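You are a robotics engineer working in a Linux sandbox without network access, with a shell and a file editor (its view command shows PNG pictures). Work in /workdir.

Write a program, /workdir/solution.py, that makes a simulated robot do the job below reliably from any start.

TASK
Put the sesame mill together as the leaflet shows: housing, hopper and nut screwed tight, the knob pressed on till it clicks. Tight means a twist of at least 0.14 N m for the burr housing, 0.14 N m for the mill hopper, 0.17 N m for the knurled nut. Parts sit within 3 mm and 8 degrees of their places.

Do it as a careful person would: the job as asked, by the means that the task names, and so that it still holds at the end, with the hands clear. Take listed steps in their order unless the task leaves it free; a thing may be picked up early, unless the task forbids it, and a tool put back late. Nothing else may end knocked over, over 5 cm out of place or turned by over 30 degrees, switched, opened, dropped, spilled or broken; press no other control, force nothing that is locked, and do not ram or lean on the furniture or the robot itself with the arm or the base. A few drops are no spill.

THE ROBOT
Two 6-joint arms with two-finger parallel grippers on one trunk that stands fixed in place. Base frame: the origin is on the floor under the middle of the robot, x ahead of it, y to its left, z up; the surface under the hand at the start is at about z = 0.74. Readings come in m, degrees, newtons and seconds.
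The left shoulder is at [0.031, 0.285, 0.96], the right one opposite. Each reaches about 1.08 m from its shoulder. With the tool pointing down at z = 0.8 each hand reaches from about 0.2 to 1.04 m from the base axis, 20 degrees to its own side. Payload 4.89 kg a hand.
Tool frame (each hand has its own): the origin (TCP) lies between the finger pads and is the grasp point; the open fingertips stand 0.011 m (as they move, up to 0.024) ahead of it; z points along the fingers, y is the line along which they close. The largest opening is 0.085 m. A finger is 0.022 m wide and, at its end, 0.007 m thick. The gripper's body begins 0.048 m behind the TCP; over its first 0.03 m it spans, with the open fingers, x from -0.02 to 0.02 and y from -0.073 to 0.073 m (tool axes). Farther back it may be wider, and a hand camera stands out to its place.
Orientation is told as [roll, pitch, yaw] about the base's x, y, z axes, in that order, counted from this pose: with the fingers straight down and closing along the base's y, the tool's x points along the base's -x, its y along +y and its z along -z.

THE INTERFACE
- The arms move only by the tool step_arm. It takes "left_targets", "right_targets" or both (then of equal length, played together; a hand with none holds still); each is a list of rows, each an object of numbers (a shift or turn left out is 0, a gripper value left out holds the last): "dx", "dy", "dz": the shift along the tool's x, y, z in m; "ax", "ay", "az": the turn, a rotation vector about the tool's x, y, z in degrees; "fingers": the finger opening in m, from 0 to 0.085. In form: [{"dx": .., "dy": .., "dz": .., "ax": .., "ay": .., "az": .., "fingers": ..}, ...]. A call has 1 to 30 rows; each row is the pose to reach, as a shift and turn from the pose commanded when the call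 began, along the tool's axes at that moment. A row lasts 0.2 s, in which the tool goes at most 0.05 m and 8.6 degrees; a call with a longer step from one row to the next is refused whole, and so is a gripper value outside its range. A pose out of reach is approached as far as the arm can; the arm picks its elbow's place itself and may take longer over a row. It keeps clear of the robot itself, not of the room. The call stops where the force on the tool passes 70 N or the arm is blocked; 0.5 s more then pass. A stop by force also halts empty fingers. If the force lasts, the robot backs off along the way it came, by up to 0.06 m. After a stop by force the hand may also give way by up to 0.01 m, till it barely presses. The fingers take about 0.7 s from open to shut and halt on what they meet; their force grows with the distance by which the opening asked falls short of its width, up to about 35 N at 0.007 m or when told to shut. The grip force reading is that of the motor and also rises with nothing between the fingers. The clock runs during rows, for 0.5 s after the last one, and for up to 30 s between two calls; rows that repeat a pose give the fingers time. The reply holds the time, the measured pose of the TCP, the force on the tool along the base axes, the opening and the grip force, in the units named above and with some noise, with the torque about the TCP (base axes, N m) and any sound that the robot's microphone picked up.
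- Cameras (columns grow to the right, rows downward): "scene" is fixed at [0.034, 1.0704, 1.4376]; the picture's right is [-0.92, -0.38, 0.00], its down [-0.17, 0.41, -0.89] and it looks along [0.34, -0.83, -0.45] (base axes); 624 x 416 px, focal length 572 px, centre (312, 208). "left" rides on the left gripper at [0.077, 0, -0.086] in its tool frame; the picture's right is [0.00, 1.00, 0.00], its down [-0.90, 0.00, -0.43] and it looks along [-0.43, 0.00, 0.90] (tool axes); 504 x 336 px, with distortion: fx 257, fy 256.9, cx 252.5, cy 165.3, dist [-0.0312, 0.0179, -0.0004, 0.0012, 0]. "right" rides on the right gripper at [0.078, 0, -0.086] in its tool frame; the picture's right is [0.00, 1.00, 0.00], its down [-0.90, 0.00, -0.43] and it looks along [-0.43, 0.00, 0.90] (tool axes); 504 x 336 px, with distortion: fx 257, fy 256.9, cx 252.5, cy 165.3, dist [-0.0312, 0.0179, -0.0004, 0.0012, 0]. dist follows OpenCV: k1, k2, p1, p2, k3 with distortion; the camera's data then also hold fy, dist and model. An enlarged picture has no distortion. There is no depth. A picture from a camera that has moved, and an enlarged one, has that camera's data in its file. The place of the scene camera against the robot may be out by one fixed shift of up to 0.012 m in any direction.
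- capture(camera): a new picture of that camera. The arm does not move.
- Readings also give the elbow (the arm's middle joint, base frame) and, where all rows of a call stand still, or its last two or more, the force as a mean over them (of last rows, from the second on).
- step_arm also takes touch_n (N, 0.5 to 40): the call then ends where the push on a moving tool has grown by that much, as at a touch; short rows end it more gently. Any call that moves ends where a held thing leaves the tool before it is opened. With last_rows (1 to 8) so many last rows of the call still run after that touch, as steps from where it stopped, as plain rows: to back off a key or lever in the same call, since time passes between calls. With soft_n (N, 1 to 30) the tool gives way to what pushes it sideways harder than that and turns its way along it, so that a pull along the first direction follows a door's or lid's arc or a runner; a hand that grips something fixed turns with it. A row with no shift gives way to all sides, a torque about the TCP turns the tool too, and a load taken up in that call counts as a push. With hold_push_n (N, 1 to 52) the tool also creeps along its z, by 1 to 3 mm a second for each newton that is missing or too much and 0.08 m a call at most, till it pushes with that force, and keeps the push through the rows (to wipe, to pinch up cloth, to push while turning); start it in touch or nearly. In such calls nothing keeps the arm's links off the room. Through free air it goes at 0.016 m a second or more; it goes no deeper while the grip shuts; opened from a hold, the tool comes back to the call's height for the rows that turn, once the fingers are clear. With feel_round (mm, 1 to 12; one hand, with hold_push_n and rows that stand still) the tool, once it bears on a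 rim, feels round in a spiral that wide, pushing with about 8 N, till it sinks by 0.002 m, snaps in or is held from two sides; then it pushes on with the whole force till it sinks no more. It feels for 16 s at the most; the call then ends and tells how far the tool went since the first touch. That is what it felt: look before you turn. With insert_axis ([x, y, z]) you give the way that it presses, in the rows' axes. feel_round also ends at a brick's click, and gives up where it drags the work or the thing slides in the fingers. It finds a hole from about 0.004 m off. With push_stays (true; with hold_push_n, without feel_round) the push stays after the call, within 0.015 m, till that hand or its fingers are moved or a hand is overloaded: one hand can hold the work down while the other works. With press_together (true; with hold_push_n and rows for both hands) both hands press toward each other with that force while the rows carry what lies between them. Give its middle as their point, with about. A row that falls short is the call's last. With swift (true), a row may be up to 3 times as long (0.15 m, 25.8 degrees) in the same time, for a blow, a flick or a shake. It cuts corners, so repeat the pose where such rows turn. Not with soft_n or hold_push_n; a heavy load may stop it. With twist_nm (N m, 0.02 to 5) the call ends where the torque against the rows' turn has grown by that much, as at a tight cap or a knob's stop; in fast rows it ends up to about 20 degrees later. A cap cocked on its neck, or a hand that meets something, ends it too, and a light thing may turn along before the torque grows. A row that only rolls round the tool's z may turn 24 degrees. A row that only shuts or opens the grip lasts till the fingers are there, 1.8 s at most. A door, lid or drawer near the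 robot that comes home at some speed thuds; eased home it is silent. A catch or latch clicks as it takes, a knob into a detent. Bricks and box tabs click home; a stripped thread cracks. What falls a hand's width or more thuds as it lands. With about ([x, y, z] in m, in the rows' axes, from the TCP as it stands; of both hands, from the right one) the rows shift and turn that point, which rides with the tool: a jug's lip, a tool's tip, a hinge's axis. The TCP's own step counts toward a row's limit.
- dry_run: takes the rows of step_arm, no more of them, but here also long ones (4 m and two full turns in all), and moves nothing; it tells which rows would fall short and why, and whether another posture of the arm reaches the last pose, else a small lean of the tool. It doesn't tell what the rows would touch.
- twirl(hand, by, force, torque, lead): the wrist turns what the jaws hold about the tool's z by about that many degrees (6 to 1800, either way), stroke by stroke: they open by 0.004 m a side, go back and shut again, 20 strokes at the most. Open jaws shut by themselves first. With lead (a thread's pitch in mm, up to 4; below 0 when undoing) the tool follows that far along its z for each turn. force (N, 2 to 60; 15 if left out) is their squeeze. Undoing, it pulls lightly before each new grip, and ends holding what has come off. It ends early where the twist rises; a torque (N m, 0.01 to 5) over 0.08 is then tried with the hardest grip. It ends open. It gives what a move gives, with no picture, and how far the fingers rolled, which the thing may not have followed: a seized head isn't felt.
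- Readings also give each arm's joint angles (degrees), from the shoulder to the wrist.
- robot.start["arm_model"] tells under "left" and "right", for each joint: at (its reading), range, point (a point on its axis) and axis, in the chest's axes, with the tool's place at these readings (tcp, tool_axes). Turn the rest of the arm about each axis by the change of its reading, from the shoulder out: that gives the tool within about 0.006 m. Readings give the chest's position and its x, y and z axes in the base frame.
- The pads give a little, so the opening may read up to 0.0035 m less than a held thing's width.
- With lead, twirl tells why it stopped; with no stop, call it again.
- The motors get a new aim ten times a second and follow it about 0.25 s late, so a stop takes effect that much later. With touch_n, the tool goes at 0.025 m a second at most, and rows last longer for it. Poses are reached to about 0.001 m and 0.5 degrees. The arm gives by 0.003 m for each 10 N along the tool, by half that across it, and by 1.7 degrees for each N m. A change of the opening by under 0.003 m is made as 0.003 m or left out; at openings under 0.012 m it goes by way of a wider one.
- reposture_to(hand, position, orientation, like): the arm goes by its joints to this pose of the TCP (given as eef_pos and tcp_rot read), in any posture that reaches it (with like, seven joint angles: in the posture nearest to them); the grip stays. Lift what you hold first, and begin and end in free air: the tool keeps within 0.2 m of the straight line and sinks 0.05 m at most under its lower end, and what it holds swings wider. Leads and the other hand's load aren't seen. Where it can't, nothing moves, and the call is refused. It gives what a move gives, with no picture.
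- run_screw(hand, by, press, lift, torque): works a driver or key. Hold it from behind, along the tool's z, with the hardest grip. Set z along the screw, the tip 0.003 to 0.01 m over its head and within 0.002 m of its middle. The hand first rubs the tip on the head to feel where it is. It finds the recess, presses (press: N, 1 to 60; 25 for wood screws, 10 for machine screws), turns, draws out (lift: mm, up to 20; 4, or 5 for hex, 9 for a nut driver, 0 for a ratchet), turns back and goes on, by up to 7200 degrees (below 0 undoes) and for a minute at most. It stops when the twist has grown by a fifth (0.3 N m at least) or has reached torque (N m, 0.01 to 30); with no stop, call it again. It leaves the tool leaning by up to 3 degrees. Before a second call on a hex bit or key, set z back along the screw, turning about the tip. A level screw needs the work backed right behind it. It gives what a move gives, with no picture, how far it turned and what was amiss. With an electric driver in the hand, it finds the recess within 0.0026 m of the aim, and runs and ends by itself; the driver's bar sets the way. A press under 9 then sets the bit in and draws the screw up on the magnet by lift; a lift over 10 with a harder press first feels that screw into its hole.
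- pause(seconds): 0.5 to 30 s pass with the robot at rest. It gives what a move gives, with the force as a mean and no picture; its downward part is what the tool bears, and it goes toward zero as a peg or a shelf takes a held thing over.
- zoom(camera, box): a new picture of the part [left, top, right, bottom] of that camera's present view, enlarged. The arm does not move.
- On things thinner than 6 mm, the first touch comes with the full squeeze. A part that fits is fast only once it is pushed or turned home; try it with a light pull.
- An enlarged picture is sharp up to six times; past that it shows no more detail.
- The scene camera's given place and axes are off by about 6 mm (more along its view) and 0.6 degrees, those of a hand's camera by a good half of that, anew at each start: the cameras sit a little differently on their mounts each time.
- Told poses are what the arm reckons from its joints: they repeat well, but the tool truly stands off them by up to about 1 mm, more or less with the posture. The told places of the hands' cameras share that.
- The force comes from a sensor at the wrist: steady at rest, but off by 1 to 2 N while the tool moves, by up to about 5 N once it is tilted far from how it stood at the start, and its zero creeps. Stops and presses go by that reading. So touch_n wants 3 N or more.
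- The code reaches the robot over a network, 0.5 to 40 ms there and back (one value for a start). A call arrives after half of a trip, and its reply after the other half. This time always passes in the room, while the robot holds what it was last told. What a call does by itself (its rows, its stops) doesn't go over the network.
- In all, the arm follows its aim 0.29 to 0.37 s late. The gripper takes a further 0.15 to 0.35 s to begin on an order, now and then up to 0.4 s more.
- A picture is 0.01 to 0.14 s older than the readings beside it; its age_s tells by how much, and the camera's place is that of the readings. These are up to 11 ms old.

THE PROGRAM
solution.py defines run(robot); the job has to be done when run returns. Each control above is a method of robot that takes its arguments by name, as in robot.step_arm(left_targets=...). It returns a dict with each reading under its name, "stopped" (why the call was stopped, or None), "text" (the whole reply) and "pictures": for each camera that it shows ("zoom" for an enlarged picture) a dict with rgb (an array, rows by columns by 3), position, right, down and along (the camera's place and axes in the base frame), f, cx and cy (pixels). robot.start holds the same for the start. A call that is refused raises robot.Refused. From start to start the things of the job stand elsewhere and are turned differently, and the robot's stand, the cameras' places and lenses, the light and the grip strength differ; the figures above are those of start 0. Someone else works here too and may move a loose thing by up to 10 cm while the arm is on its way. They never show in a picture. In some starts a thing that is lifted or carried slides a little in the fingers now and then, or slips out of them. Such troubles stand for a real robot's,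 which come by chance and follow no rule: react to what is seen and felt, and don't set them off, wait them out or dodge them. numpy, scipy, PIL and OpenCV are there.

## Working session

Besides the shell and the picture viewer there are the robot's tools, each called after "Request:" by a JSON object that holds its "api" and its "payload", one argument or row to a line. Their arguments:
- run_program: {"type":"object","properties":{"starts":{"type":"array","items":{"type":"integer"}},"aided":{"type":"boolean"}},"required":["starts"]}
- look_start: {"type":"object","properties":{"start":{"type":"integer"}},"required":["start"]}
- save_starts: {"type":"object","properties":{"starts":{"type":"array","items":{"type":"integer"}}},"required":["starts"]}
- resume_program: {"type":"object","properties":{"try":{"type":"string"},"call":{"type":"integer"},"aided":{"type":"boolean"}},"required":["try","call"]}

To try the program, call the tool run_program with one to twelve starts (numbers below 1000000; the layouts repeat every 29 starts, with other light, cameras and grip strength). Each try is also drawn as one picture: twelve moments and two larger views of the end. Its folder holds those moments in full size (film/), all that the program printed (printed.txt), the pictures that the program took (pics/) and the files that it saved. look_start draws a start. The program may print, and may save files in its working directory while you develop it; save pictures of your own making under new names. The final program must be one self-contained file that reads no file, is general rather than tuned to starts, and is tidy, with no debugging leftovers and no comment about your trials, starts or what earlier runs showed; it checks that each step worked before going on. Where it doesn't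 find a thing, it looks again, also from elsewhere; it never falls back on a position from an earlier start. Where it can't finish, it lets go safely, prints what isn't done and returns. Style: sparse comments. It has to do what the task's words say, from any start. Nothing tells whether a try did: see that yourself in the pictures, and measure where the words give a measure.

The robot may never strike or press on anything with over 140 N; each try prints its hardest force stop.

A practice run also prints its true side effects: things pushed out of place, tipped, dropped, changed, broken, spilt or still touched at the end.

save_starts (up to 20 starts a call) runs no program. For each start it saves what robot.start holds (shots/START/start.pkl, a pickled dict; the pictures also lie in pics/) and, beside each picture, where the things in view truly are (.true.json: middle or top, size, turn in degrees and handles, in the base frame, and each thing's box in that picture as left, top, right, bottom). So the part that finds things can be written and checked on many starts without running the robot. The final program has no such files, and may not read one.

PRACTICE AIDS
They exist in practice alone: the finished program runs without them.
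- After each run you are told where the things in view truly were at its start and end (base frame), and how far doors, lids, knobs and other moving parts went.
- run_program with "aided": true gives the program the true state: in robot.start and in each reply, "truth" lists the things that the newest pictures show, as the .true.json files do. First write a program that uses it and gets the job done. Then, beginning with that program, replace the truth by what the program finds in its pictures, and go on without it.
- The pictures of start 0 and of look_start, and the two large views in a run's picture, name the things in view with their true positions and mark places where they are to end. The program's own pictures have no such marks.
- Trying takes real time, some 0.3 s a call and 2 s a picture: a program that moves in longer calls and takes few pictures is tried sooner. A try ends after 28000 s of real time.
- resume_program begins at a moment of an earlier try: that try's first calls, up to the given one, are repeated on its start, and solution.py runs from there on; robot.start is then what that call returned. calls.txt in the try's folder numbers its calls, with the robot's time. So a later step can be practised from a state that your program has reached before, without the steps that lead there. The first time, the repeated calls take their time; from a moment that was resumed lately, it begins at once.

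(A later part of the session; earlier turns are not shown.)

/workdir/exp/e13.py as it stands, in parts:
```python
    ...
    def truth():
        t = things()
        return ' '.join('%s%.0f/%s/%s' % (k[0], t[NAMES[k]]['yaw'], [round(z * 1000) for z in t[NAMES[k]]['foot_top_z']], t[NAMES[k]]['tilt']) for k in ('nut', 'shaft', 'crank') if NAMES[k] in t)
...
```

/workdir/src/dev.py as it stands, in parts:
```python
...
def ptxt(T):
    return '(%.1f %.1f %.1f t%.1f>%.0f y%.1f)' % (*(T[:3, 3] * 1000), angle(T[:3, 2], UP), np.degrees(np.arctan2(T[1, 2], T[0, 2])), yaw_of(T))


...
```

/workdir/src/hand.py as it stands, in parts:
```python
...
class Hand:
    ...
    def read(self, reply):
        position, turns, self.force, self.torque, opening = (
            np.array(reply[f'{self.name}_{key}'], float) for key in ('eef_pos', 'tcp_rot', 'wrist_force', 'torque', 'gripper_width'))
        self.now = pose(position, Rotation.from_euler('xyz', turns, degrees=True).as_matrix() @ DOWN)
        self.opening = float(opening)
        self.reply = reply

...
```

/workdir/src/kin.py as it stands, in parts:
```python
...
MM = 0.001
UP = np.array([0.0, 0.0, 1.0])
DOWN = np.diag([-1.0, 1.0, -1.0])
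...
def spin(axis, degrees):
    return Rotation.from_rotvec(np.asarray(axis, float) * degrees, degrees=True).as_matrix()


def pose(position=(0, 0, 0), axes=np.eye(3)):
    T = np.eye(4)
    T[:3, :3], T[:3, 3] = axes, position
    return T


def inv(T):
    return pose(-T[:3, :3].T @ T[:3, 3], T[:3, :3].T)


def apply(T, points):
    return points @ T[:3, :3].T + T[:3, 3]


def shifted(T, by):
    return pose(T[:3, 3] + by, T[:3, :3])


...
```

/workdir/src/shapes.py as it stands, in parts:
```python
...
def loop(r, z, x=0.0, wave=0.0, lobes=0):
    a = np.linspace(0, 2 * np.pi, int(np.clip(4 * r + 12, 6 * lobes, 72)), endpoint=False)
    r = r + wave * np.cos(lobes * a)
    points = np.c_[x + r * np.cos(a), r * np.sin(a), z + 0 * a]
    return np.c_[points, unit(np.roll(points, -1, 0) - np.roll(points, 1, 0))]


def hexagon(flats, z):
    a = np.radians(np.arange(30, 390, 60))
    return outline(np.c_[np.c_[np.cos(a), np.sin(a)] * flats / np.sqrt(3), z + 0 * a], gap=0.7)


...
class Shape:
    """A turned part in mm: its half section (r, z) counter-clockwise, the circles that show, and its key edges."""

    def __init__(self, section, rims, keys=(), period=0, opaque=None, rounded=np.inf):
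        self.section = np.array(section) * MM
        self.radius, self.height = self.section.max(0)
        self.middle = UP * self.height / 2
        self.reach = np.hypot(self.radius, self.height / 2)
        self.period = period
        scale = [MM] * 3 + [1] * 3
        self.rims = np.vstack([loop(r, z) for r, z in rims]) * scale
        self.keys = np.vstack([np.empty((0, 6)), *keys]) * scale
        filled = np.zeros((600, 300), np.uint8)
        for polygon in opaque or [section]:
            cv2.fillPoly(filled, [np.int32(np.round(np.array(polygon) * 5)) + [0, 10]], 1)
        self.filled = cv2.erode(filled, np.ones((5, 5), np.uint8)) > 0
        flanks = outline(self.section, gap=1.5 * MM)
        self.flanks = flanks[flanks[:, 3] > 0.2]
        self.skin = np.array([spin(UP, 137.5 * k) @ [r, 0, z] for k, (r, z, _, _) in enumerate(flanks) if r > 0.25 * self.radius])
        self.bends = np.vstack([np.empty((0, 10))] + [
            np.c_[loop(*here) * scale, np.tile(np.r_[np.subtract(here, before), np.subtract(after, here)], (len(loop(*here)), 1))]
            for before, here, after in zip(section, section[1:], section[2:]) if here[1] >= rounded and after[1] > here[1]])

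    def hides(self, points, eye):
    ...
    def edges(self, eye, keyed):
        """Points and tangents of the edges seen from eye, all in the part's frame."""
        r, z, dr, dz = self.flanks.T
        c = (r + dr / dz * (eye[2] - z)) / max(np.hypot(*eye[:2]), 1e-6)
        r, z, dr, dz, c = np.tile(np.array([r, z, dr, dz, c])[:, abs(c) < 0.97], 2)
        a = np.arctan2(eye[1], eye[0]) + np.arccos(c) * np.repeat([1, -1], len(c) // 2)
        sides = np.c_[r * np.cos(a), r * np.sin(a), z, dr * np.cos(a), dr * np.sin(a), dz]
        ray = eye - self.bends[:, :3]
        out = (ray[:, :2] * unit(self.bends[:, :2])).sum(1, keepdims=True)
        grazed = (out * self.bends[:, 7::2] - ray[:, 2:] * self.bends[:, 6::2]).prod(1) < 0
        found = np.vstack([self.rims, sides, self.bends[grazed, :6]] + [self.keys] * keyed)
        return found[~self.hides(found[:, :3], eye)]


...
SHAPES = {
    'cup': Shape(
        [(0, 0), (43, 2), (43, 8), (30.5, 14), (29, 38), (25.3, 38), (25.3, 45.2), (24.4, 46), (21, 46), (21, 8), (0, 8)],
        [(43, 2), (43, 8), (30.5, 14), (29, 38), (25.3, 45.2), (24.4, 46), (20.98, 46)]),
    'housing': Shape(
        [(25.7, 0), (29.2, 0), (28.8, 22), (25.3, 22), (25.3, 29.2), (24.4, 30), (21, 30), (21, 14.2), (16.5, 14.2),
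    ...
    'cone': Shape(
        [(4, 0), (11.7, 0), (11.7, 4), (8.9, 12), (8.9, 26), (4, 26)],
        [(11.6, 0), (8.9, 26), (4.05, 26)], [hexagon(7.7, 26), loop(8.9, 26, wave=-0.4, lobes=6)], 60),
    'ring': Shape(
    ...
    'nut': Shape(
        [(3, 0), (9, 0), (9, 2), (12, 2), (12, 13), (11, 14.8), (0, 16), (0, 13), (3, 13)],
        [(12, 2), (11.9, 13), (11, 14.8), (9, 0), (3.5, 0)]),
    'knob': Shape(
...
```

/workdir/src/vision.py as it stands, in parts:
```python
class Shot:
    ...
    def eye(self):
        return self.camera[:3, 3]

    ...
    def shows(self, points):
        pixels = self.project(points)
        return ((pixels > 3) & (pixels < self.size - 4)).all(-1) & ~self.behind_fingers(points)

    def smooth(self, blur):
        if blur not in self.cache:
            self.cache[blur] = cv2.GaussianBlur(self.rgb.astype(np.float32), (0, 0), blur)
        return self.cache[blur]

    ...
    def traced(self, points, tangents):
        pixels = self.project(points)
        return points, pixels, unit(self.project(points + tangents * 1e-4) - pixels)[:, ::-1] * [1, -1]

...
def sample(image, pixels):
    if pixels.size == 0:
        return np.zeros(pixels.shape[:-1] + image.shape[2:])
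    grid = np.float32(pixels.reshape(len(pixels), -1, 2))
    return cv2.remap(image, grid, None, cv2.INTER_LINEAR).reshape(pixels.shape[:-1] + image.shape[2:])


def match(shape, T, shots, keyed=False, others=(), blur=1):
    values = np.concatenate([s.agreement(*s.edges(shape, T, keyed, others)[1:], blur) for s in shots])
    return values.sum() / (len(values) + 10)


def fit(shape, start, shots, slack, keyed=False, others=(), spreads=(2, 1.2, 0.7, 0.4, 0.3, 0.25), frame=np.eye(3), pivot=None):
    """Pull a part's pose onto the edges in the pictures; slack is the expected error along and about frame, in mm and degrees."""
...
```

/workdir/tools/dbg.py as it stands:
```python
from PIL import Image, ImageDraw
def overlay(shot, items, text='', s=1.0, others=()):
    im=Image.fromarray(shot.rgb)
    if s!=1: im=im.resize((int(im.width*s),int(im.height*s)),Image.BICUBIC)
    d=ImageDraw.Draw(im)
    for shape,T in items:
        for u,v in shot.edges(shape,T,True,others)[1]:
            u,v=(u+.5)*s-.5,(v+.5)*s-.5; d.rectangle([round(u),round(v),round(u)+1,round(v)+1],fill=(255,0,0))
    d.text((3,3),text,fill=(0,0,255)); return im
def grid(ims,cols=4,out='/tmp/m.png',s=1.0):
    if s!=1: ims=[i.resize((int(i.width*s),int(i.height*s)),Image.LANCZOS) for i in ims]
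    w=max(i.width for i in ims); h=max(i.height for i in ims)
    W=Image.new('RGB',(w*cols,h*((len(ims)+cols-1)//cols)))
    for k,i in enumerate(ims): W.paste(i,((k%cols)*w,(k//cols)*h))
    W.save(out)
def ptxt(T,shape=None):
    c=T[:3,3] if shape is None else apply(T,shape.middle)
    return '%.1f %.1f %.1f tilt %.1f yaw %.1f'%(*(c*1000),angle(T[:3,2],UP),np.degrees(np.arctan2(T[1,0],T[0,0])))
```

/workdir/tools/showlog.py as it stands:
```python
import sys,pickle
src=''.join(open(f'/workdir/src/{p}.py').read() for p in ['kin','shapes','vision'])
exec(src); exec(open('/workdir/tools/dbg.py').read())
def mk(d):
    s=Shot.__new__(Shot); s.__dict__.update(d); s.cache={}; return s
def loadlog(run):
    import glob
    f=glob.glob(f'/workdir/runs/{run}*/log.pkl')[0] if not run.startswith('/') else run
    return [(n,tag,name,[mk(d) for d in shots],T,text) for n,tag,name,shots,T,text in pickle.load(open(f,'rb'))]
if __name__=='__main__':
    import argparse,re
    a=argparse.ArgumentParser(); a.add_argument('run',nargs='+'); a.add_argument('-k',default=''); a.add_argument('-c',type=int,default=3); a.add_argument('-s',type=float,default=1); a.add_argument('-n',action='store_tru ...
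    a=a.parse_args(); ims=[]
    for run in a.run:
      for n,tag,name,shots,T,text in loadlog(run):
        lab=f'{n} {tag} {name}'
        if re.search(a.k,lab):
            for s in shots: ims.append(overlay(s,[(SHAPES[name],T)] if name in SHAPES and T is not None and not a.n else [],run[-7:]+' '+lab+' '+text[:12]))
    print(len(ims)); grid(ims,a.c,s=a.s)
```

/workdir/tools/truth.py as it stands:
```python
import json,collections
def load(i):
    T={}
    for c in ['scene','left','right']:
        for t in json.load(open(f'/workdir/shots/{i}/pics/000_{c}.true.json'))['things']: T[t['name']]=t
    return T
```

View /tmp/m.png

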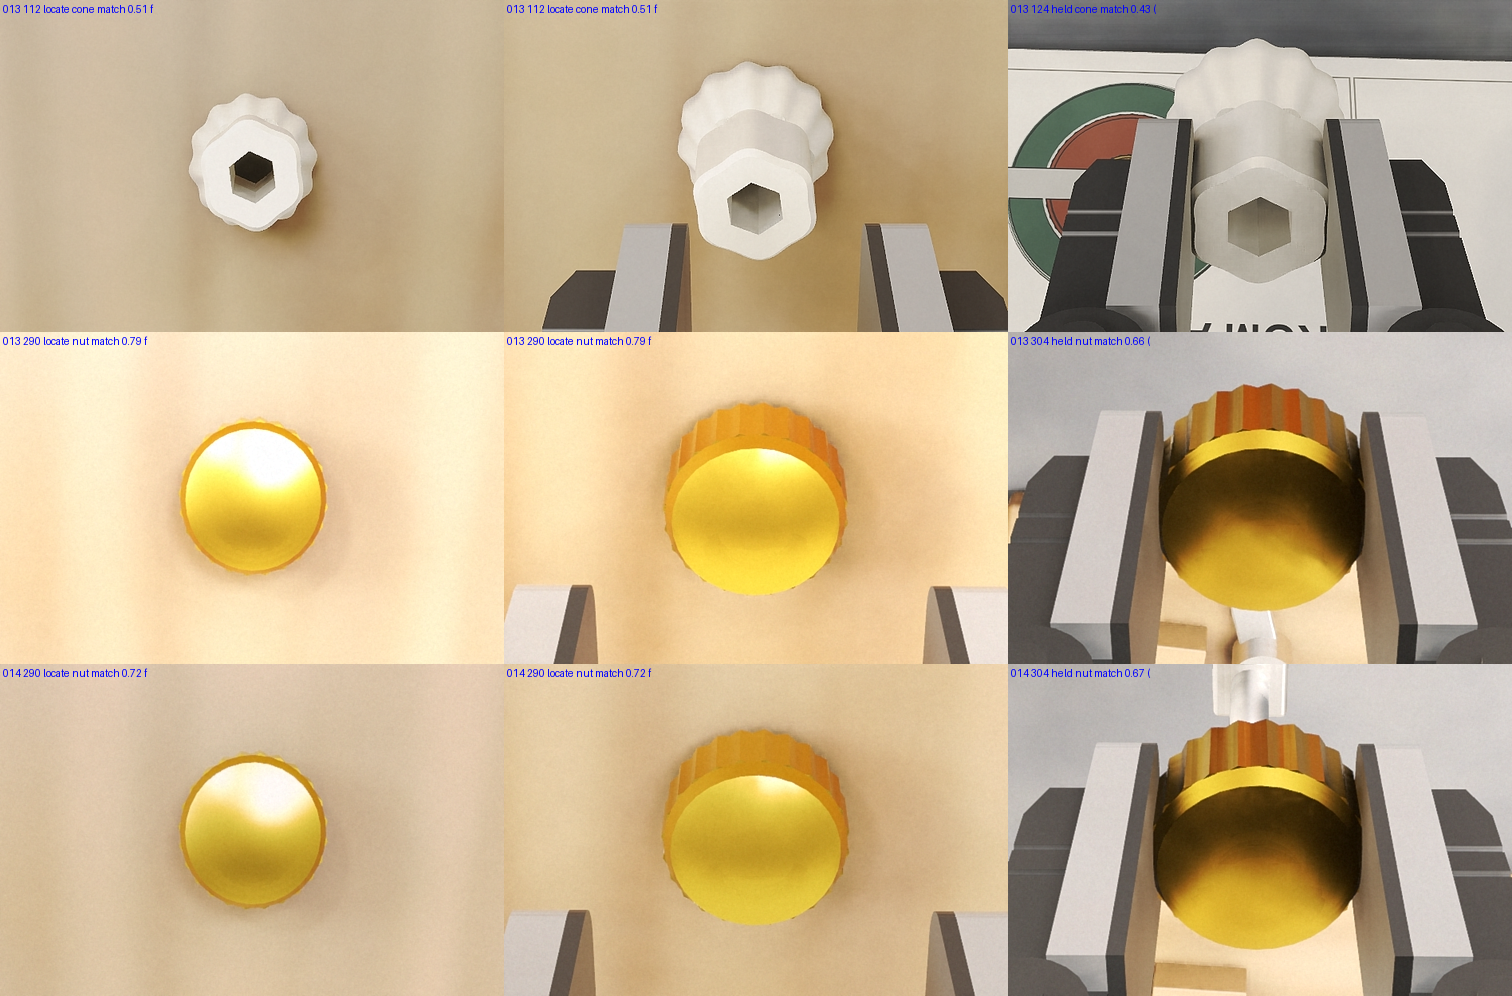

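```bash
cd /workdir && cat > /tmp/fitdim.py <<'EOF'
import sys; sys.argv=['x']
__name__='m'
exec(open('/workdir/tools/showlog.py').read())
from scipy.optimize import minimize
np.set_printoptions(precision=2,suppress=True,linewidth=200)
L=loadlog('013')+loadlog('014')
def cone(p):
    rb,wb,zb,r1,w1,z1,r2,w2,z2,af,r0,z0=p
    return Shape([(4, 0), (rb-0.5, 0), (rb-0.5, zb), (r0-.4, z0), (r1-0.4, z1),(r2-0.4,z2), (4, z2)],[(4.05,z2)],
       [hexagon(af,z2),loop(r2,z2,wave=-w2,lobes=6),loop(r1,z1,wave=-w1,lobes=6),loop(r0,z0,wave=-w1,lobes=6),loop(rb,zb,wave=wb,lobes=12)],60)
loc=[l for l in L if l[1]=='locate' and l[2]=='cone'][0]; held=[l for l in L if l[1]=='held' and l[2]=='cone'][0]
H0=held[3][0].tool@inv(pose(axes=DOWN))@pose((0,0,-0.0405),spin(UP,-30.1))
def unpack(x):
    T=shifted(loc[4],np.r_[x[12:14],0]*MM)@pose(axes=spin(UP,x[14])); T[2,3]=0.7492
    H=shifted(H0,x[15:18]*MM)@pose(axes=spin(UP,x[18]))
    return cone(x[:12]),T,H
def cost(x,blur):
    s,T,H=unpack(x); v=0
    for shots,P in((loc[3],T),(held[3],H)):
        for sh in shots:
            k=s.keys; pts=apply(P,k[:,:3]); seen=sh.shows(pts)&~s.hides(k[:,:3],apply(inv(P),sh.eye))
            _,px,n=sh.traced(pts[seen],(k[:,3:]@P[:3,:3].T)[seen])
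            g=[cv2.Sobel(sh.smooth(blur),-1,*o,scale=.125) for o in((1,0),(0,1))] if ('g',blur) not in sh.cache else sh.cache['g',blur]
            sh.cache['g',blur]=g
            e=np.linalg.norm(sample(g[0],px)*n[:,:1]+sample(g[1],px)*n[:,1:],axis=1)
            v+=np.sqrt(e+0.3).mean()
    return -v
x=np.r_[11.7,0.5,2,9.2,0.45,24.5,8.7,0.45,26,7.7,9.2,14,np.zeros(7)]
for blur in(5,3,2,1):
    r=minimize(cost,x,args=(blur,),method='Nelder-Mead',options=dict(maxfev=1500,adaptive=True,initial_simplex=np.vstack([x,x+np.eye(len(x))*0.12*blur])))
    x=r.x; print(blur,r.fun,x)
s,T,H=unpack(x)
grid([overlay(sh,[(s,P)],s=1.6) for shots,P in((loc[3],T),(held[3],H)) for sh in shots],2)
EOF
time python /tmp/fitdim.py
```

```text
5 -8.048643233471804 [12.37  0.26  1.96  8.7   0.92 25.15  8.74  0.34 25.92  7.37  9.13 13.87  0.18 -0.06 -0.01  0.13 -0.19  0.17  0.04]
3 -9.706826365512867 [12.49  0.39  1.91  8.71  0.91 25.43  8.92  0.42 25.81  7.44  9.13 13.36  0.14  0.   -0.26  0.01 -0.16  0.65 -0.11]
2 -11.109740754106143 [12.49  0.41  1.78  8.71  0.89 25.43  8.91  0.45 25.82  7.55  9.13 13.31  0.14  0.02 -0.22 -0.05 -0.14  0.71 -0.07]
1 -12.511536095769635 [12.49  0.42  1.79  8.7   0.9  25.44  8.91  0.46 25.81  7.58  9.13 13.32  0.16  0.04 -0.2  -0.11 -0.16  0.68 -0.05]
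real	0m17.045s
user	0m17.060s
sys	0m0.128s
```

View /tmp/m.png

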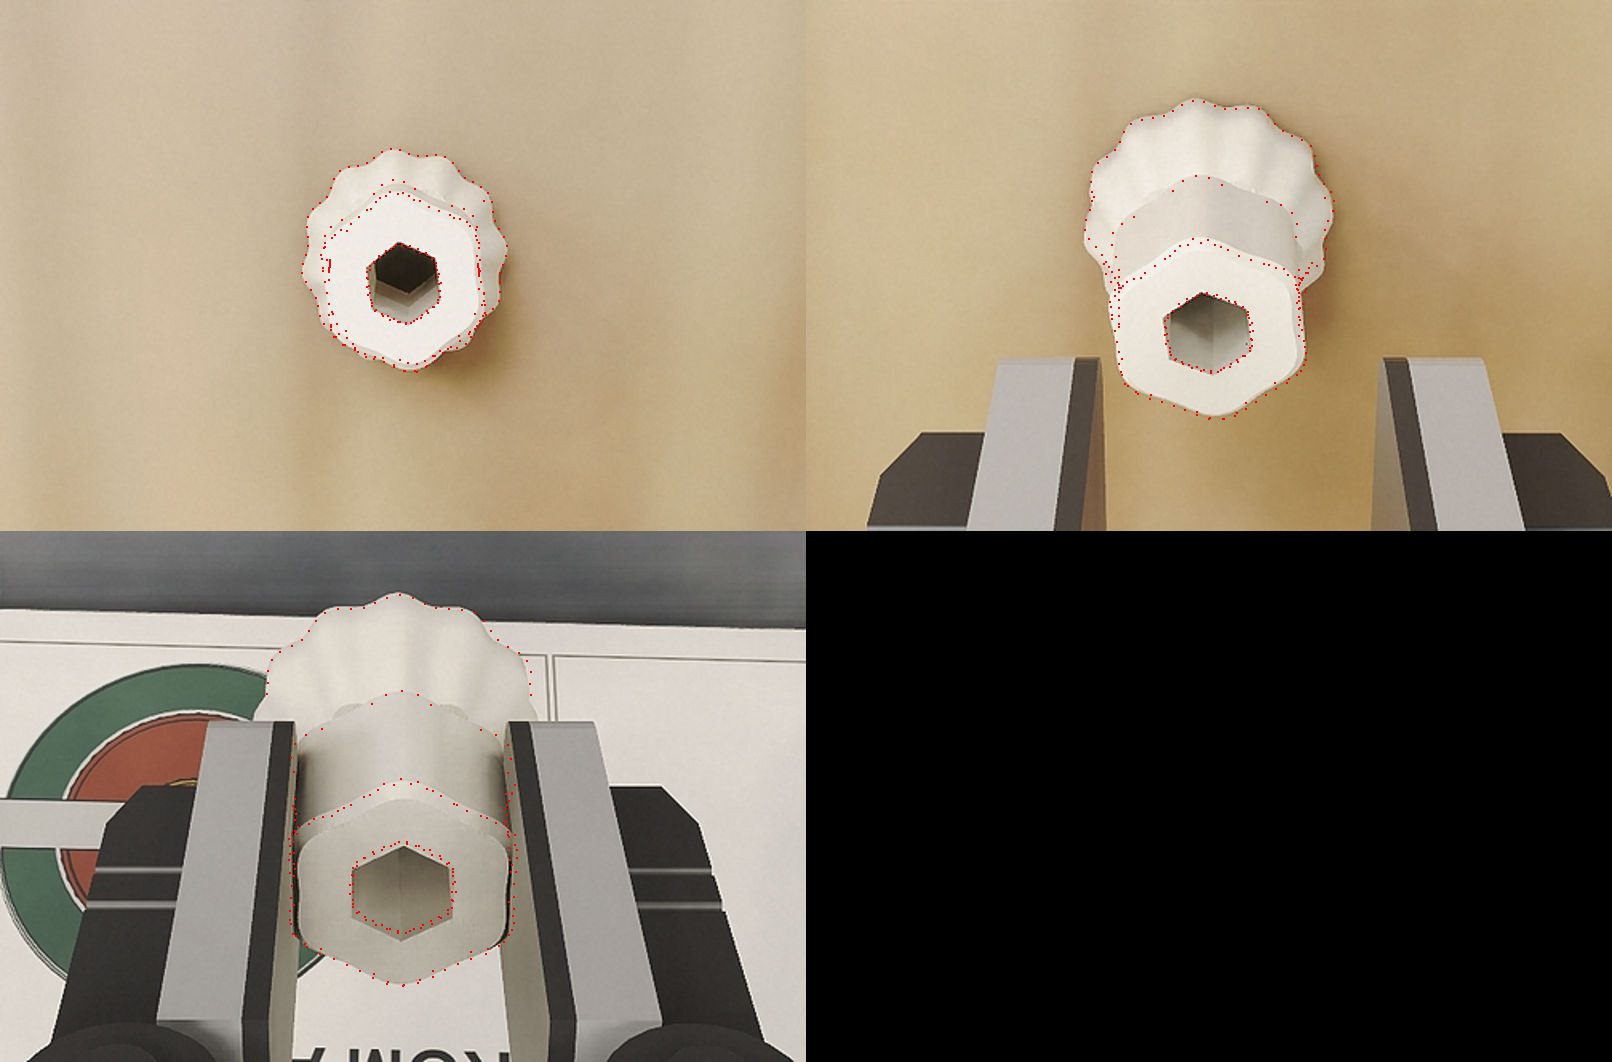

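```bash
cd /workdir && sed -i 's/^x=np.r_.*/x=np.r_[12.49,0.42,1.8,9.13,0.5,25.3,8.4,0.45,26.8,7.6,9.13,13.3,0.16,0.04,-0.2,-0.1,-0.16,0.68,0]/; s/for blur in(5,3,2,1)/for blur in(2,1,1)/' /tmp/fitdim.py && python /tmp/fitdim.py && cp /tmp/m.png /tmp/m1.png && cat > /tmp/fitnut.py <<'EOF'
import sys; sys.argv=['x']
__name__='m'
exec(open('/workdir/tools/showlog.py').read())
from scipy.optimize import minimize
np.set_printoptions(precision=2,suppress=True,linewidth=200)
L=loadlog('013')+loadlog('014')
def nut(p):
    r0,z0,z1,r2,z2=p
    return Shape([(3, 0), (8, 0), (r0-.3, z0), (r0-.3, z1), (r2, z2), (0, 16.6), (0, 13), (3, 13)],[(r0,z0),(r0,z1),(r2,z2)])
locs=[l for l in L if l[1]=='locate' and l[2]=='nut']; helds=[l for l in L if l[1]=='held' and l[2]=='nut']
def unpack(x):
    o=[]
    for k in range(2):
        T=shifted(locs[k][4],np.r_[x[5+2*k:7+2*k],0]*MM); T[2,3]=0.7492
        H=helds[k][3][0].tool@inv(pose(axes=DOWN))@pose(np.r_[0,0,-0.027]+x[9+3*k:12+3*k]*MM)
        o+=[(locs[k][3],T),(helds[k][3],H)]
    return nut(x[:5]),o
def cost(x,blur):
    s,o=unpack(x); v=0
    for shots,P in o:
        for sh in shots:
            k=s.rims; pts=apply(P,k[:,:3]); seen=sh.shows(pts)&~s.hides(k[:,:3],apply(inv(P),sh.eye))
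            _,px,n=sh.traced(pts[seen],(k[:,3:]@P[:3,:3].T)[seen])
            g=[cv2.Sobel(sh.smooth(blur),-1,*o,scale=.125) for o in((1,0),(0,1))] if ('g',blur) not in sh.cache else sh.cache['g',blur]
            sh.cache['g',blur]=g
            e=np.linalg.norm(sample(g[0],px)*n[:,:1]+sample(g[1],px)*n[:,1:],axis=1)
            v+=np.sqrt(e+0.3).mean()
    return -v
x=np.r_[11.9,2.8,13.6,11,15.4,np.zeros(10)]
for blur in(5,3,2,1):
    r=minimize(cost,x,args=(blur,),method='Nelder-Mead',options=dict(maxfev=1200,adaptive=True,initial_simplex=np.vstack([x,x+np.eye(len(x))*0.12*blur])))
    x=r.x; print(blur,r.fun,x)
s,o=unpack(x)
grid([overlay(sh,[(s,P)]) for shots,P in o for sh in shots]+[Image.open('/tmp/m1.png').resize((1008,664))],3)
EOF
python /tmp/fitnut.py; python - <<'EOF'
from PIL import Image
a=Image.open('/tmp/m.png'); W=Image.new('RGB',(1512,1330))
for k in range(6): W.paste(a.crop(((k%3)*1008,(k//3)*664,(k%3)*1008+504,(k//3)*664+332)),((k%3)*504,(k//3)*332))
W.paste(a.crop((0,1328,1008,1992)),(0,664)); W.save('/tmp/m.png')
EOF
```

```text
2 -10.91222438305748 [12.45  0.4   1.83  8.96  0.5  25.49  8.5   0.71 26.42  7.64  9.31 13.2   0.09  0.01 -0.14 -0.08 -0.14  0.69  0.11]
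1 -13.20005712232313 [12.42  0.43  1.39  9.01  0.49 25.3   8.46  0.72 26.29  7.68  9.3  12.82  0.11  0.03  0.15 -0.07 -0.18  0.87  0.34]
1 -13.206487406857995 [12.41  0.45  1.39  9.01  0.49 25.3   8.46  0.72 26.29  7.68  9.3  12.82  0.12  0.03  0.16 -0.07 -0.18  0.87  0.34]
5 -16.21176248641185 [12.25  3.99 13.15 11.06 15.11  0.18 -0.02 -0.03 -0.04  0.75  0.07 -1.18  0.74  0.07 -0.16]
3 -20.16620726932298 [12.2   3.97 13.24 11.06 15.14  0.28 -0.02  0.03 -0.04  0.76  0.09 -1.24  0.68  0.12 -0.13]
2 -23.202432266866833 [12.09  3.73 13.29 11.02 15.15  0.24 -0.02 -0.02 -0.06  0.65  0.1  -1.13  0.62  0.11 -0.09]
1 -27.032658965967645 [12.09  3.75 13.28 11.   15.16  0.23 -0.02 -0.02 -0.04  0.65  0.1  -1.12  0.62  0.11 -0.09]
```

View /tmp/m.png

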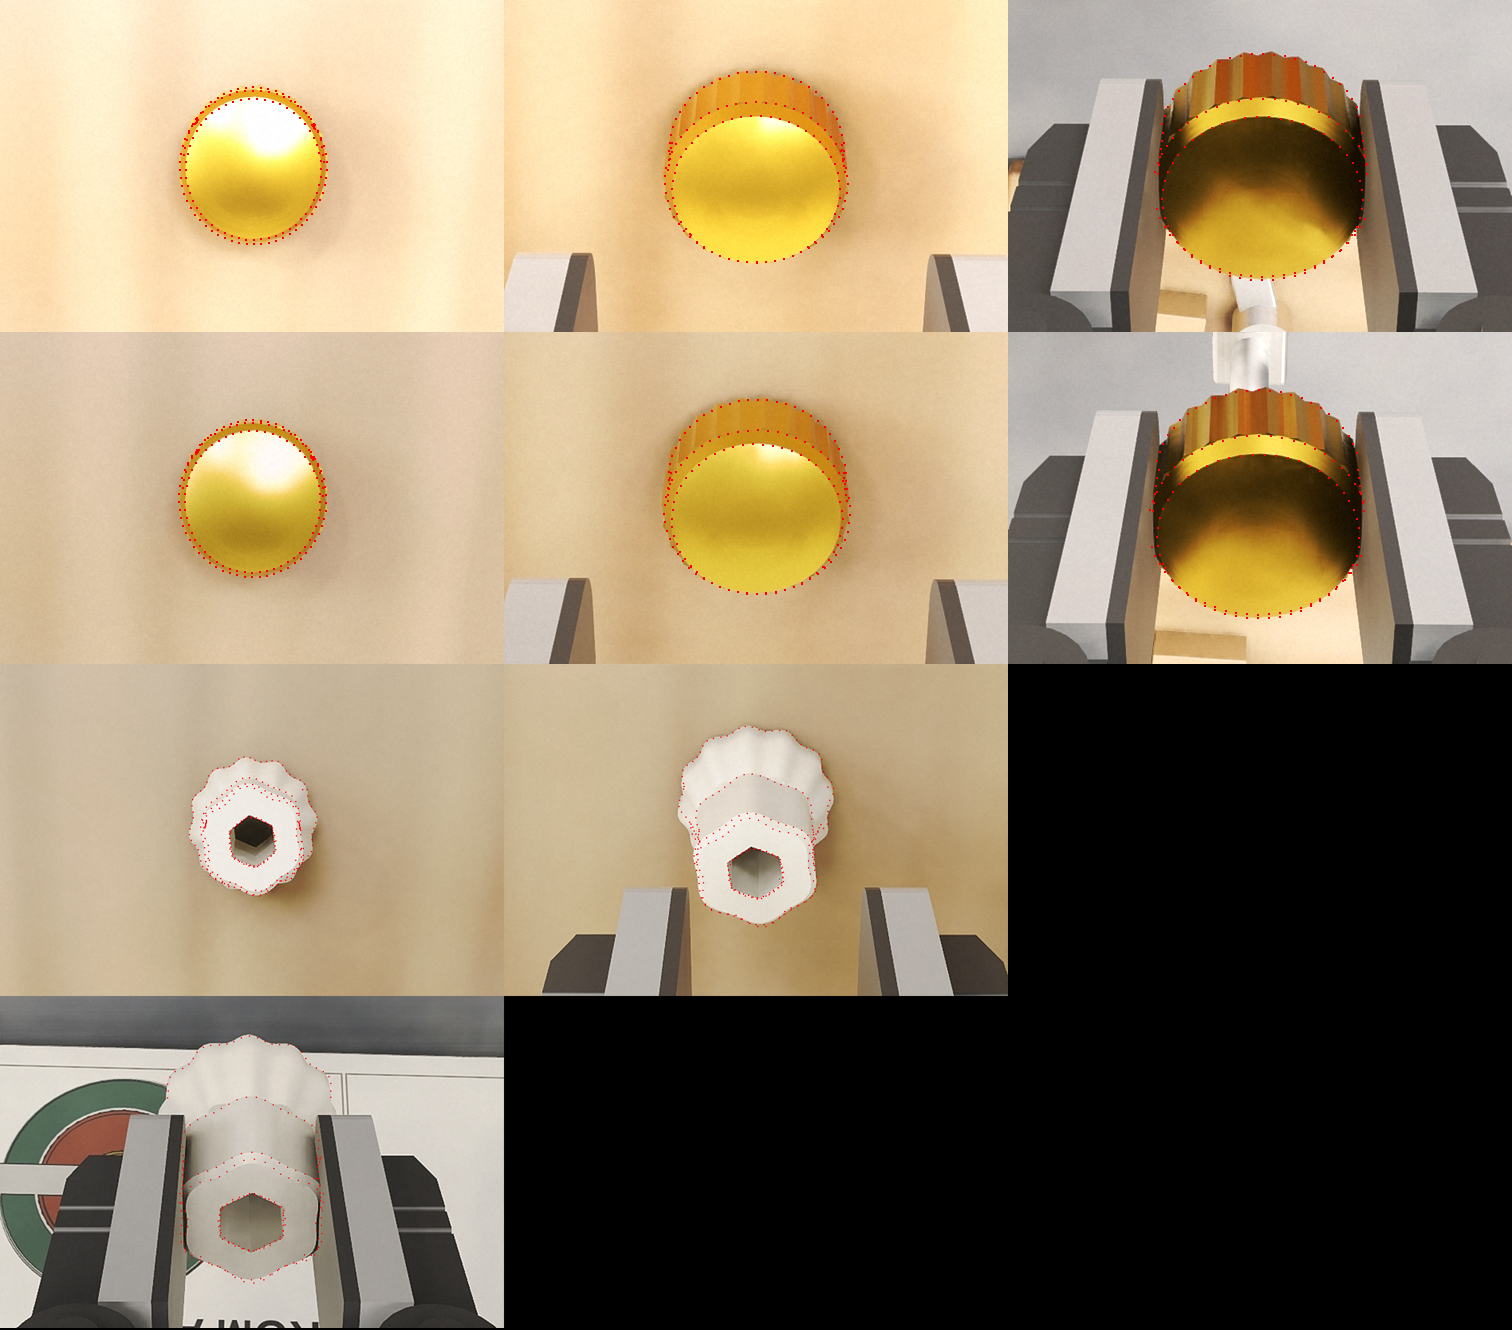

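```bash
cd /workdir && tail -12 runs/022_start18/printed.txt | cut -c1-420; echo; tail -22 runs/029_start18/printed.txt | cut -c1-260; cat > /tmp/lay.py <<'EOF'
exec(open('/workdir/tools/truth.py').read())
import pickle
for i in range(29):
    T=load(i); s=pickle.load(open(f'/workdir/shots/{i}/start.pkl','rb'))
    print(i,T['mill cup']['centre'][:2],s['left_eef_pos'],s['right_eef_pos'],' '.join('%s:%d'%(k.split()[-1],t['tilt']) for k,t in T.items() if t.get('tilt',0)>3 and 'leaflet' not in k and not(k=='crank knob' and t['tilt']>80)))
EOF
python /tmp/lay.py
```

```text
[411] snapshot s11
1861 0.0 | 1871 0.01 | 1881 0.01 | 1891 0.01 | 1901 0.0 | 1911 0.01 | 1921 0.01 | 1931 0.03 | 1941 0.02 | 1951 0.01 | 1961 0.02 | 1971 0.01 | 1981 0.02 | 1991 0.01 | 2001 0.03 | 2011 0.01 | [428] side 2011  
n72/884/1 s-109/833/1 c93/873/1
[433] snapshot s12
2021 0.01 | 2031 0.01 | 2041 0.02 | 2051 0.01 | 2061 0.01 | 2071 0.02 | 2081 0.0 | 2091 0.0 | 2101 0.01 | 2111 0.01 | 2121 0.02 | 2131 0.01 | 2141 -0.01 | 2151 0.03 | 2161 0.01 | 2171 0.01 | [450] side 2171  
n-87/884/2 s-108/833/2 c94/873/2
[455] snapshot s13
2181 0.01 | 2191 0.04 | 2201 0.03 | 2211 0.04 | 2221 0.04 | 2231 0.06 | 2241 0.05 | 2251 0.05 | 2261 0.07 | 2271 0.05 | 2281 0.07 | 2291 0.07 | 2301 0.1 | 2311 0.07 | 2321 0.11 | 2331 0.11 | [472] side 2331  
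n113/883/2 s-112/833/2 c93/873/2
[477] snapshot s14
2341 0.08 | 2351 0.08 | 2361 0.09 | 2371 0.15 | 2381 0.13 | 2391 0.11 | 2401 0.09 | 2411 0.12 | 2421 0.12 | 2431 0.25 | 2441 0.34 | 2451 0.25 | 2461 0.23 | 2471 0.31 | 2481 0.14 | 2491 0.13 | [494] side 2491  
n6/883/1 s-118/833/1 c88/872/1

1370 -0.01 0.4 n7/[878, 895]/2 s-109/[779, 887]/2 c90/[863, 883]/2
1531 -0.01 0.0 n-153/[877, 894]/1 s-110/[779, 887]/1 c90/[863, 883]/2
1691 0.0 -0.2 n48/[877, 894]/1 s-110/[779, 887]/1 c90/[863, 882]/1
1851 0.03 0.3 n-112/[876, 893]/1 s-110/[779, 887]/1 c89/[863, 882]/1
2011 0.01 0.2 n89/[876, 893]/1 s-110/[779, 887]/1 c89/[863, 882]/1
0.01 0.01 0.01 0.03 0.02 0.01 0.02 0.01 0.01 0.00 0.01 0.00 0.01 0.01 0.03 0.01 | 2171 n-69/[875, 893]/1 s-112/[779, 887]/1 c89/[863, 883]/1
0.03 0.04 0.03 0.04 0.00 0.01 0.04 0.05 0.07 0.05 0.07 0.06 0.08 0.06 0.08 0.06 | 2331 n131/[875, 892]/1 s-115/[779, 887]/1 c88/[863, 882]/1
0.07 0.09 0.10 0.10 0.12 0.11 0.11 0.11 0.14 0.13 0.15 0.09 0.30 0.17 0.22 0.25 | 2491 n1/[875, 892]/1 s-121/[779, 887]/1 c85/[863, 882]/1
0.17 0.21 0.28 0.26 0.30 0.29 0.22 0.33 0.28 0.37 0.21 0.29 0.25 0.26 0.25 0.12 | 2651 n-15/[875, 892]/1 s-123/[779, 887]/1 c84/[863, 882]/1
0.30 0.30 0.18 0.32 0.29 0.35 0.21 0.12 -0.02 [497] STOP stopped in row 4 (right hand): the held thing left the tool; the commanded pose is now the measured one
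0.01 0.02 -0.02 0.01 0.01 0.04 -0.01 | 2811 n-13/[876, 896]/8 s-122/[782, 891]/8 c92/[857, 886]/8
[505] STOP stopped in row 3 (left hand): the held thing left the tool; the commanded pose is now the measured one
back 0.02 n-15/[877, 897]/7 s-124/[782, 891]/7 c90/[857, 887]/7
back -0.01 n-20/[876, 896]/7 s-129/[781, 890]/7 c84/[858, 886]/7
back 0.01 n-24/[876, 896]/6 s-134/[781, 890]/6 c79/[857, 885]/6
back -0.02 n-25/[876, 896]/6 s-135/[781, 890]/6 c78/[858, 885]/6
back -0.03 n-26/[876, 896]/6 s-136/[781, 890]/6 c77/[858, 885]/7
back -0.09 n-24/[876, 896]/6 s-134/[781, 890]/6 c80/[858, 885]/6
back -0.08 n-23/[876, 896]/6 s-133/[781, 890]/6 c81/[858, 885]/6
back -0.05 n-23/[876, 896]/6 s-133/[781, 890]/6 c81/[858, 885]/6
back -0.01 n-21/[876, 896]/6 s-131/[781, 890]/6 c83/[858, 885]/6
back -0.04 n-19/[876, 895]/6 s-128/[781, 890]/6 c85/[858, 885]/6
0 [0.501, -0.068] [0.5309, 0.1811, 1.091] [0.5644, -0.2742, 1.0442] 
1 [0.512, 0.022] [0.519, 0.212, 0.9884] [0.6091, -0.2975, 1.016] hopper:17
2 [0.655, 0.056] [0.612, 0.3057, 1.0875] [0.6298, -0.2473, 1.0377] housing:12
3 [0.6, -0.069] [0.618, 0.1402, 1.04] [0.5317, -0.337, 1.0829] housing:11 hopper:11
4 [0.617, -0.103] [0.5539, 0.0859, 1.0542] [0.5748, -0.4729, 1.0353] hopper:13
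5 [0.507, 0.007] [0.5203, 0.2087, 1.0812] [0.5274, -0.1901, 1.0386] housing:16 hopper:12
6 [0.469, -0.079] [0.6234, 0.2531, 1.0478] [0.5809, -0.269, 1.025] 
7 [0.512, -0.062] [0.6498, 0.2636, 1.005] [0.527, -0.1907, 1.0345] 
8 [0.853, 0.026] [0.6799, 0.2661, 1.0312] [0.5256, -0.1941, 1.013] lid:21 hopper:10
9 [0.586, 0.063] [0.5507, 0.4088, 0.9907] [0.5404, -0.1491, 1.0638] lid:17 housing:12
10 [0.7, 0.037] [0.526, 0.1931, 1.0705] [0.599, -0.2533, 0.9943] housing:12
11 [0.607, -0.056] [0.5404, 0.1487, 1.0131] [0.5777, -0.3242, 1.0532] lid:17
12 [0.435, -0.056] [0.5509, 0.1047, 1.0041] [0.5748, -0.3415, 1.0349] sleeve:90 housing:15
13 [0.68, 0.075] [0.6501, 0.2875, 1.0451] [0.5859, -0.2261, 1.0032] knob:56
14 [0.612, -0.031] [0.5452, 0.1276, 1.0412] [0.5953, -0.4753, 1.0095] lid:15 housing:16 hopper:13
15 [0.416, 0.022] [0.6109, 0.2142, 1.0016] [0.623, -0.2311, 1.0151] burr:17 lid:19 hopper:14
16 [0.458, 0.007] [0.5687, 0.3679, 1.0465] [0.5989, -0.2433, 1.026] sleeve:90
17 [0.461, -0.017] [0.5294, 0.1842, 1.0823] [0.5025, -0.3607, 1.0221] sleeve:90 housing:15
18 [0.623, -0.077] [0.6359, 0.1521, 1.0312] [0.5233, -0.3079, 1.0188] 
19 [0.522, 0.039] [0.6516, 0.2583, 1.0927] [0.611, -0.1472, 1.0715] burr:27 housing:16
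20 [0.628, -0.015] [0.5328, 0.1757, 1.0618] [0.6315, -0.3976, 1.0343] lid:16 housing:18
21 [0.456, -0.085] [0.5461, 0.1266, 1.0099] [0.5586, -0.2784, 1.0306] lid:15
22 [0.6, -0.034] [0.5279, 0.187, 0.9932] [0.6346, -0.2754, 1.0922] burr:19 housing:16
23 [0.536, 0.059] [0.5316, 0.3689, 1.0888] [0.6319, -0.1248, 1.0406] lid:13
24 [0.503, -0.06] [0.5578, 0.0574, 1.0849] [0.5599, -0.4113, 1.0095] lid:12 housing:11 hopper:15
25 [0.67, -0.066] [0.5481, 0.1193, 1.0454] [0.5572, -0.3147, 0.9944] lid:20
26 [0.599, -0.098] [0.5568, 0.0636, 1.064] [0.5741, -0.3639, 1.0379] 
27 [0.62, 0.092] [0.5347, 0.2949, 1.0548] [0.537, -0.1611, 1.0411] 
28 [0.58, 0.077] [0.645, 0.3252, 1.0224] [0.5717, -0.2415, 1.0947] housing:11 hopper:13
```

```bash
cd /workdir && df -h . /tmp && du -sh runs && python - <<'EOF'
import re
p='/workdir/src/shapes.py'; s=open(p).read()
s=s.replace("""        [(4, 0), (11.7, 0), (11.7, 4), (8.9, 12), (8.9, 26), (4, 26)],
        [(11.6, 0), (8.9, 26), (4.05, 26)], [hexagon(7.7, 26), loop(8.9, 26, wave=-0.4, lobes=6)], 60),""",
"""        [(4, 0), (12, 0), (12, 1.5), (8.9, 12.9), (8.7, 25.3), (8, 26.3), (4, 26.3)], [(12.4, 1.5), (9, 25.3), (4.05, 26.3)],
        [hexagon(7.7, 26.3), loop(9, 25.3, wave=-0.5, lobes=6), loop(9.3, 12.9, wave=-0.5, lobes=6), loop(12.4, 1.5, wave=0.45, lobes=12)],
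        60, lobed=True),""")
s=s.replace("""        [(3, 0), (9, 0), (9, 2), (12, 2), (12, 13), (11, 14.8), (0, 16), (0, 13), (3, 13)],
        [(12, 2), (11.9, 13), (11, 14.8), (9, 0), (3.5, 0)]),""",
"""        [(3, 0), (7.5, 0), (12, 3.7), (12, 13.3), (11, 15.1), (0, 16.6), (0, 13), (3, 13)],
        [(12.1, 3.7), (12.1, 13.3), (11, 15.1), (7.5, 0), (3.5, 0)]),""")
s=s.replace("opaque=None, rounded=np.inf):","opaque=None, rounded=np.inf, lobed=False):")
s=s.replace("        self.period = period\n","        self.period, self.lobed = period, lobed\n")
s=s.replace("""        found = np.vstack([self.rims, sides, self.bends[grazed, :6]] + [self.keys] * keyed)
""","""        found = self.keys if keyed and self.lobed else np.vstack([self.rims, sides, self.bends[grazed, :6]] + [self.keys] * keyed)
""")
open(p,'w').write(s)
EOF
cat > /tmp/t4.py <<'EOF'
import sys; sys.argv=['x']
__name__='m'
exec(open('/workdir/tools/showlog.py').read())
np.set_printoptions(precision=2,suppress=True,linewidth=200)
for n,tag,name,shots,T,text in loadlog('013')+loadlog('014'):
    if name in('cone','nut') and T is not None:
        s=SHAPES[name]; k=bool(s.period)
        F=fit(s,T,shots,[2,2,2,3,3,3],k); F0=fit(s,T,shots,[2,2,2,3,3,3],False)
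        print(n,tag,name,ptxt(T),'|',ptxt(F),'%.2f'%match(s,F,shots,k),'|',ptxt(F0),'%.2f'%match(s,F0,shots), '|',ptxt(pose(axes=DOWN)@inv(shots[0].tool)@F) if tag=='held' else '')
EOF
python /tmp/t4.py
```

```text
Filesystem      Size  Used Avail Use% Mounted on
/dev/vda        252G  2.0G   80G   3% /
/dev/vda        252G  2.0G   80G   3% /
499M	runs
112 locate cone 606.9 292.8 749.3 tilt 0.0 yaw -22.4 | 607.2 292.8 749.0 tilt 0.5 yaw -22.7 0.80 | 607.4 292.6 749.1 tilt 1.0 yaw -22.4 0.55 | 
124 held cone 682.0 -78.8 903.4 tilt 2.3 yaw -30.1 | 681.6 -79.2 905.1 tilt 0.5 yaw -30.3 0.66 | 682.1 -79.0 903.9 tilt 1.2 yaw -30.1 0.48 | -0.3 -0.3 -39.5 tilt 0.7 yaw -30.3
132 check cone 624.5 -78.8 793.0 tilt 0.1 yaw -32.9 | 624.5 -78.8 793.9 tilt 0.4 yaw -34.4 0.55 | 624.2 -78.8 794.4 tilt 0.3 yaw -32.9 0.39 | 
290 locate nut 570.4 -325.0 750.2 tilt 0.0 yaw -0.0 | 570.4 -325.0 749.7 tilt 0.4 yaw -0.0 0.79 | 570.4 -325.0 749.7 tilt 0.4 yaw -0.0 0.79 | 
304 held nut 622.0 -20.0 903.4 tilt 1.7 yaw 94.3 | 622.0 -20.2 902.9 tilt 0.7 yaw 94.3 0.70 | 622.0 -20.2 902.9 tilt 0.7 yaw 94.3 0.70 | 1.3 0.0 -28.8 tilt 0.7 yaw 0.2
614 check nut 625.0 -77.7 876.6 tilt 0.2 yaw -3.4 | 624.6 -77.5 875.4 tilt 0.2 yaw -3.4 0.69 | 624.6 -77.5 875.4 tilt 0.2 yaw -3.4 0.69 | 
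290 locate nut 570.6 -325.0 749.4 tilt 0.0 yaw -0.0 | 570.7 -325.1 748.9 tilt 0.2 yaw -0.0 0.74 | 570.7 -325.1 748.9 tilt 0.2 yaw -0.0 0.74 | 
304 held nut 624.3 -19.1 902.8 tilt 1.2 yaw 90.6 | 624.4 -19.5 902.6 tilt 0.6 yaw 90.6 0.71 | 624.4 -19.5 902.6 tilt 0.6 yaw 90.6 0.71 | 0.7 -0.0 -27.1 tilt 0.7 yaw 0.3
318 check nut 624.5 -76.8 876.8 tilt 0.0 yaw 38.3 | 623.6 -76.2 876.5 tilt 1.1 yaw 38.3 0.77 | 623.6 -76.2 876.5 tilt 1.1 yaw 38.3 0.77 | 
```

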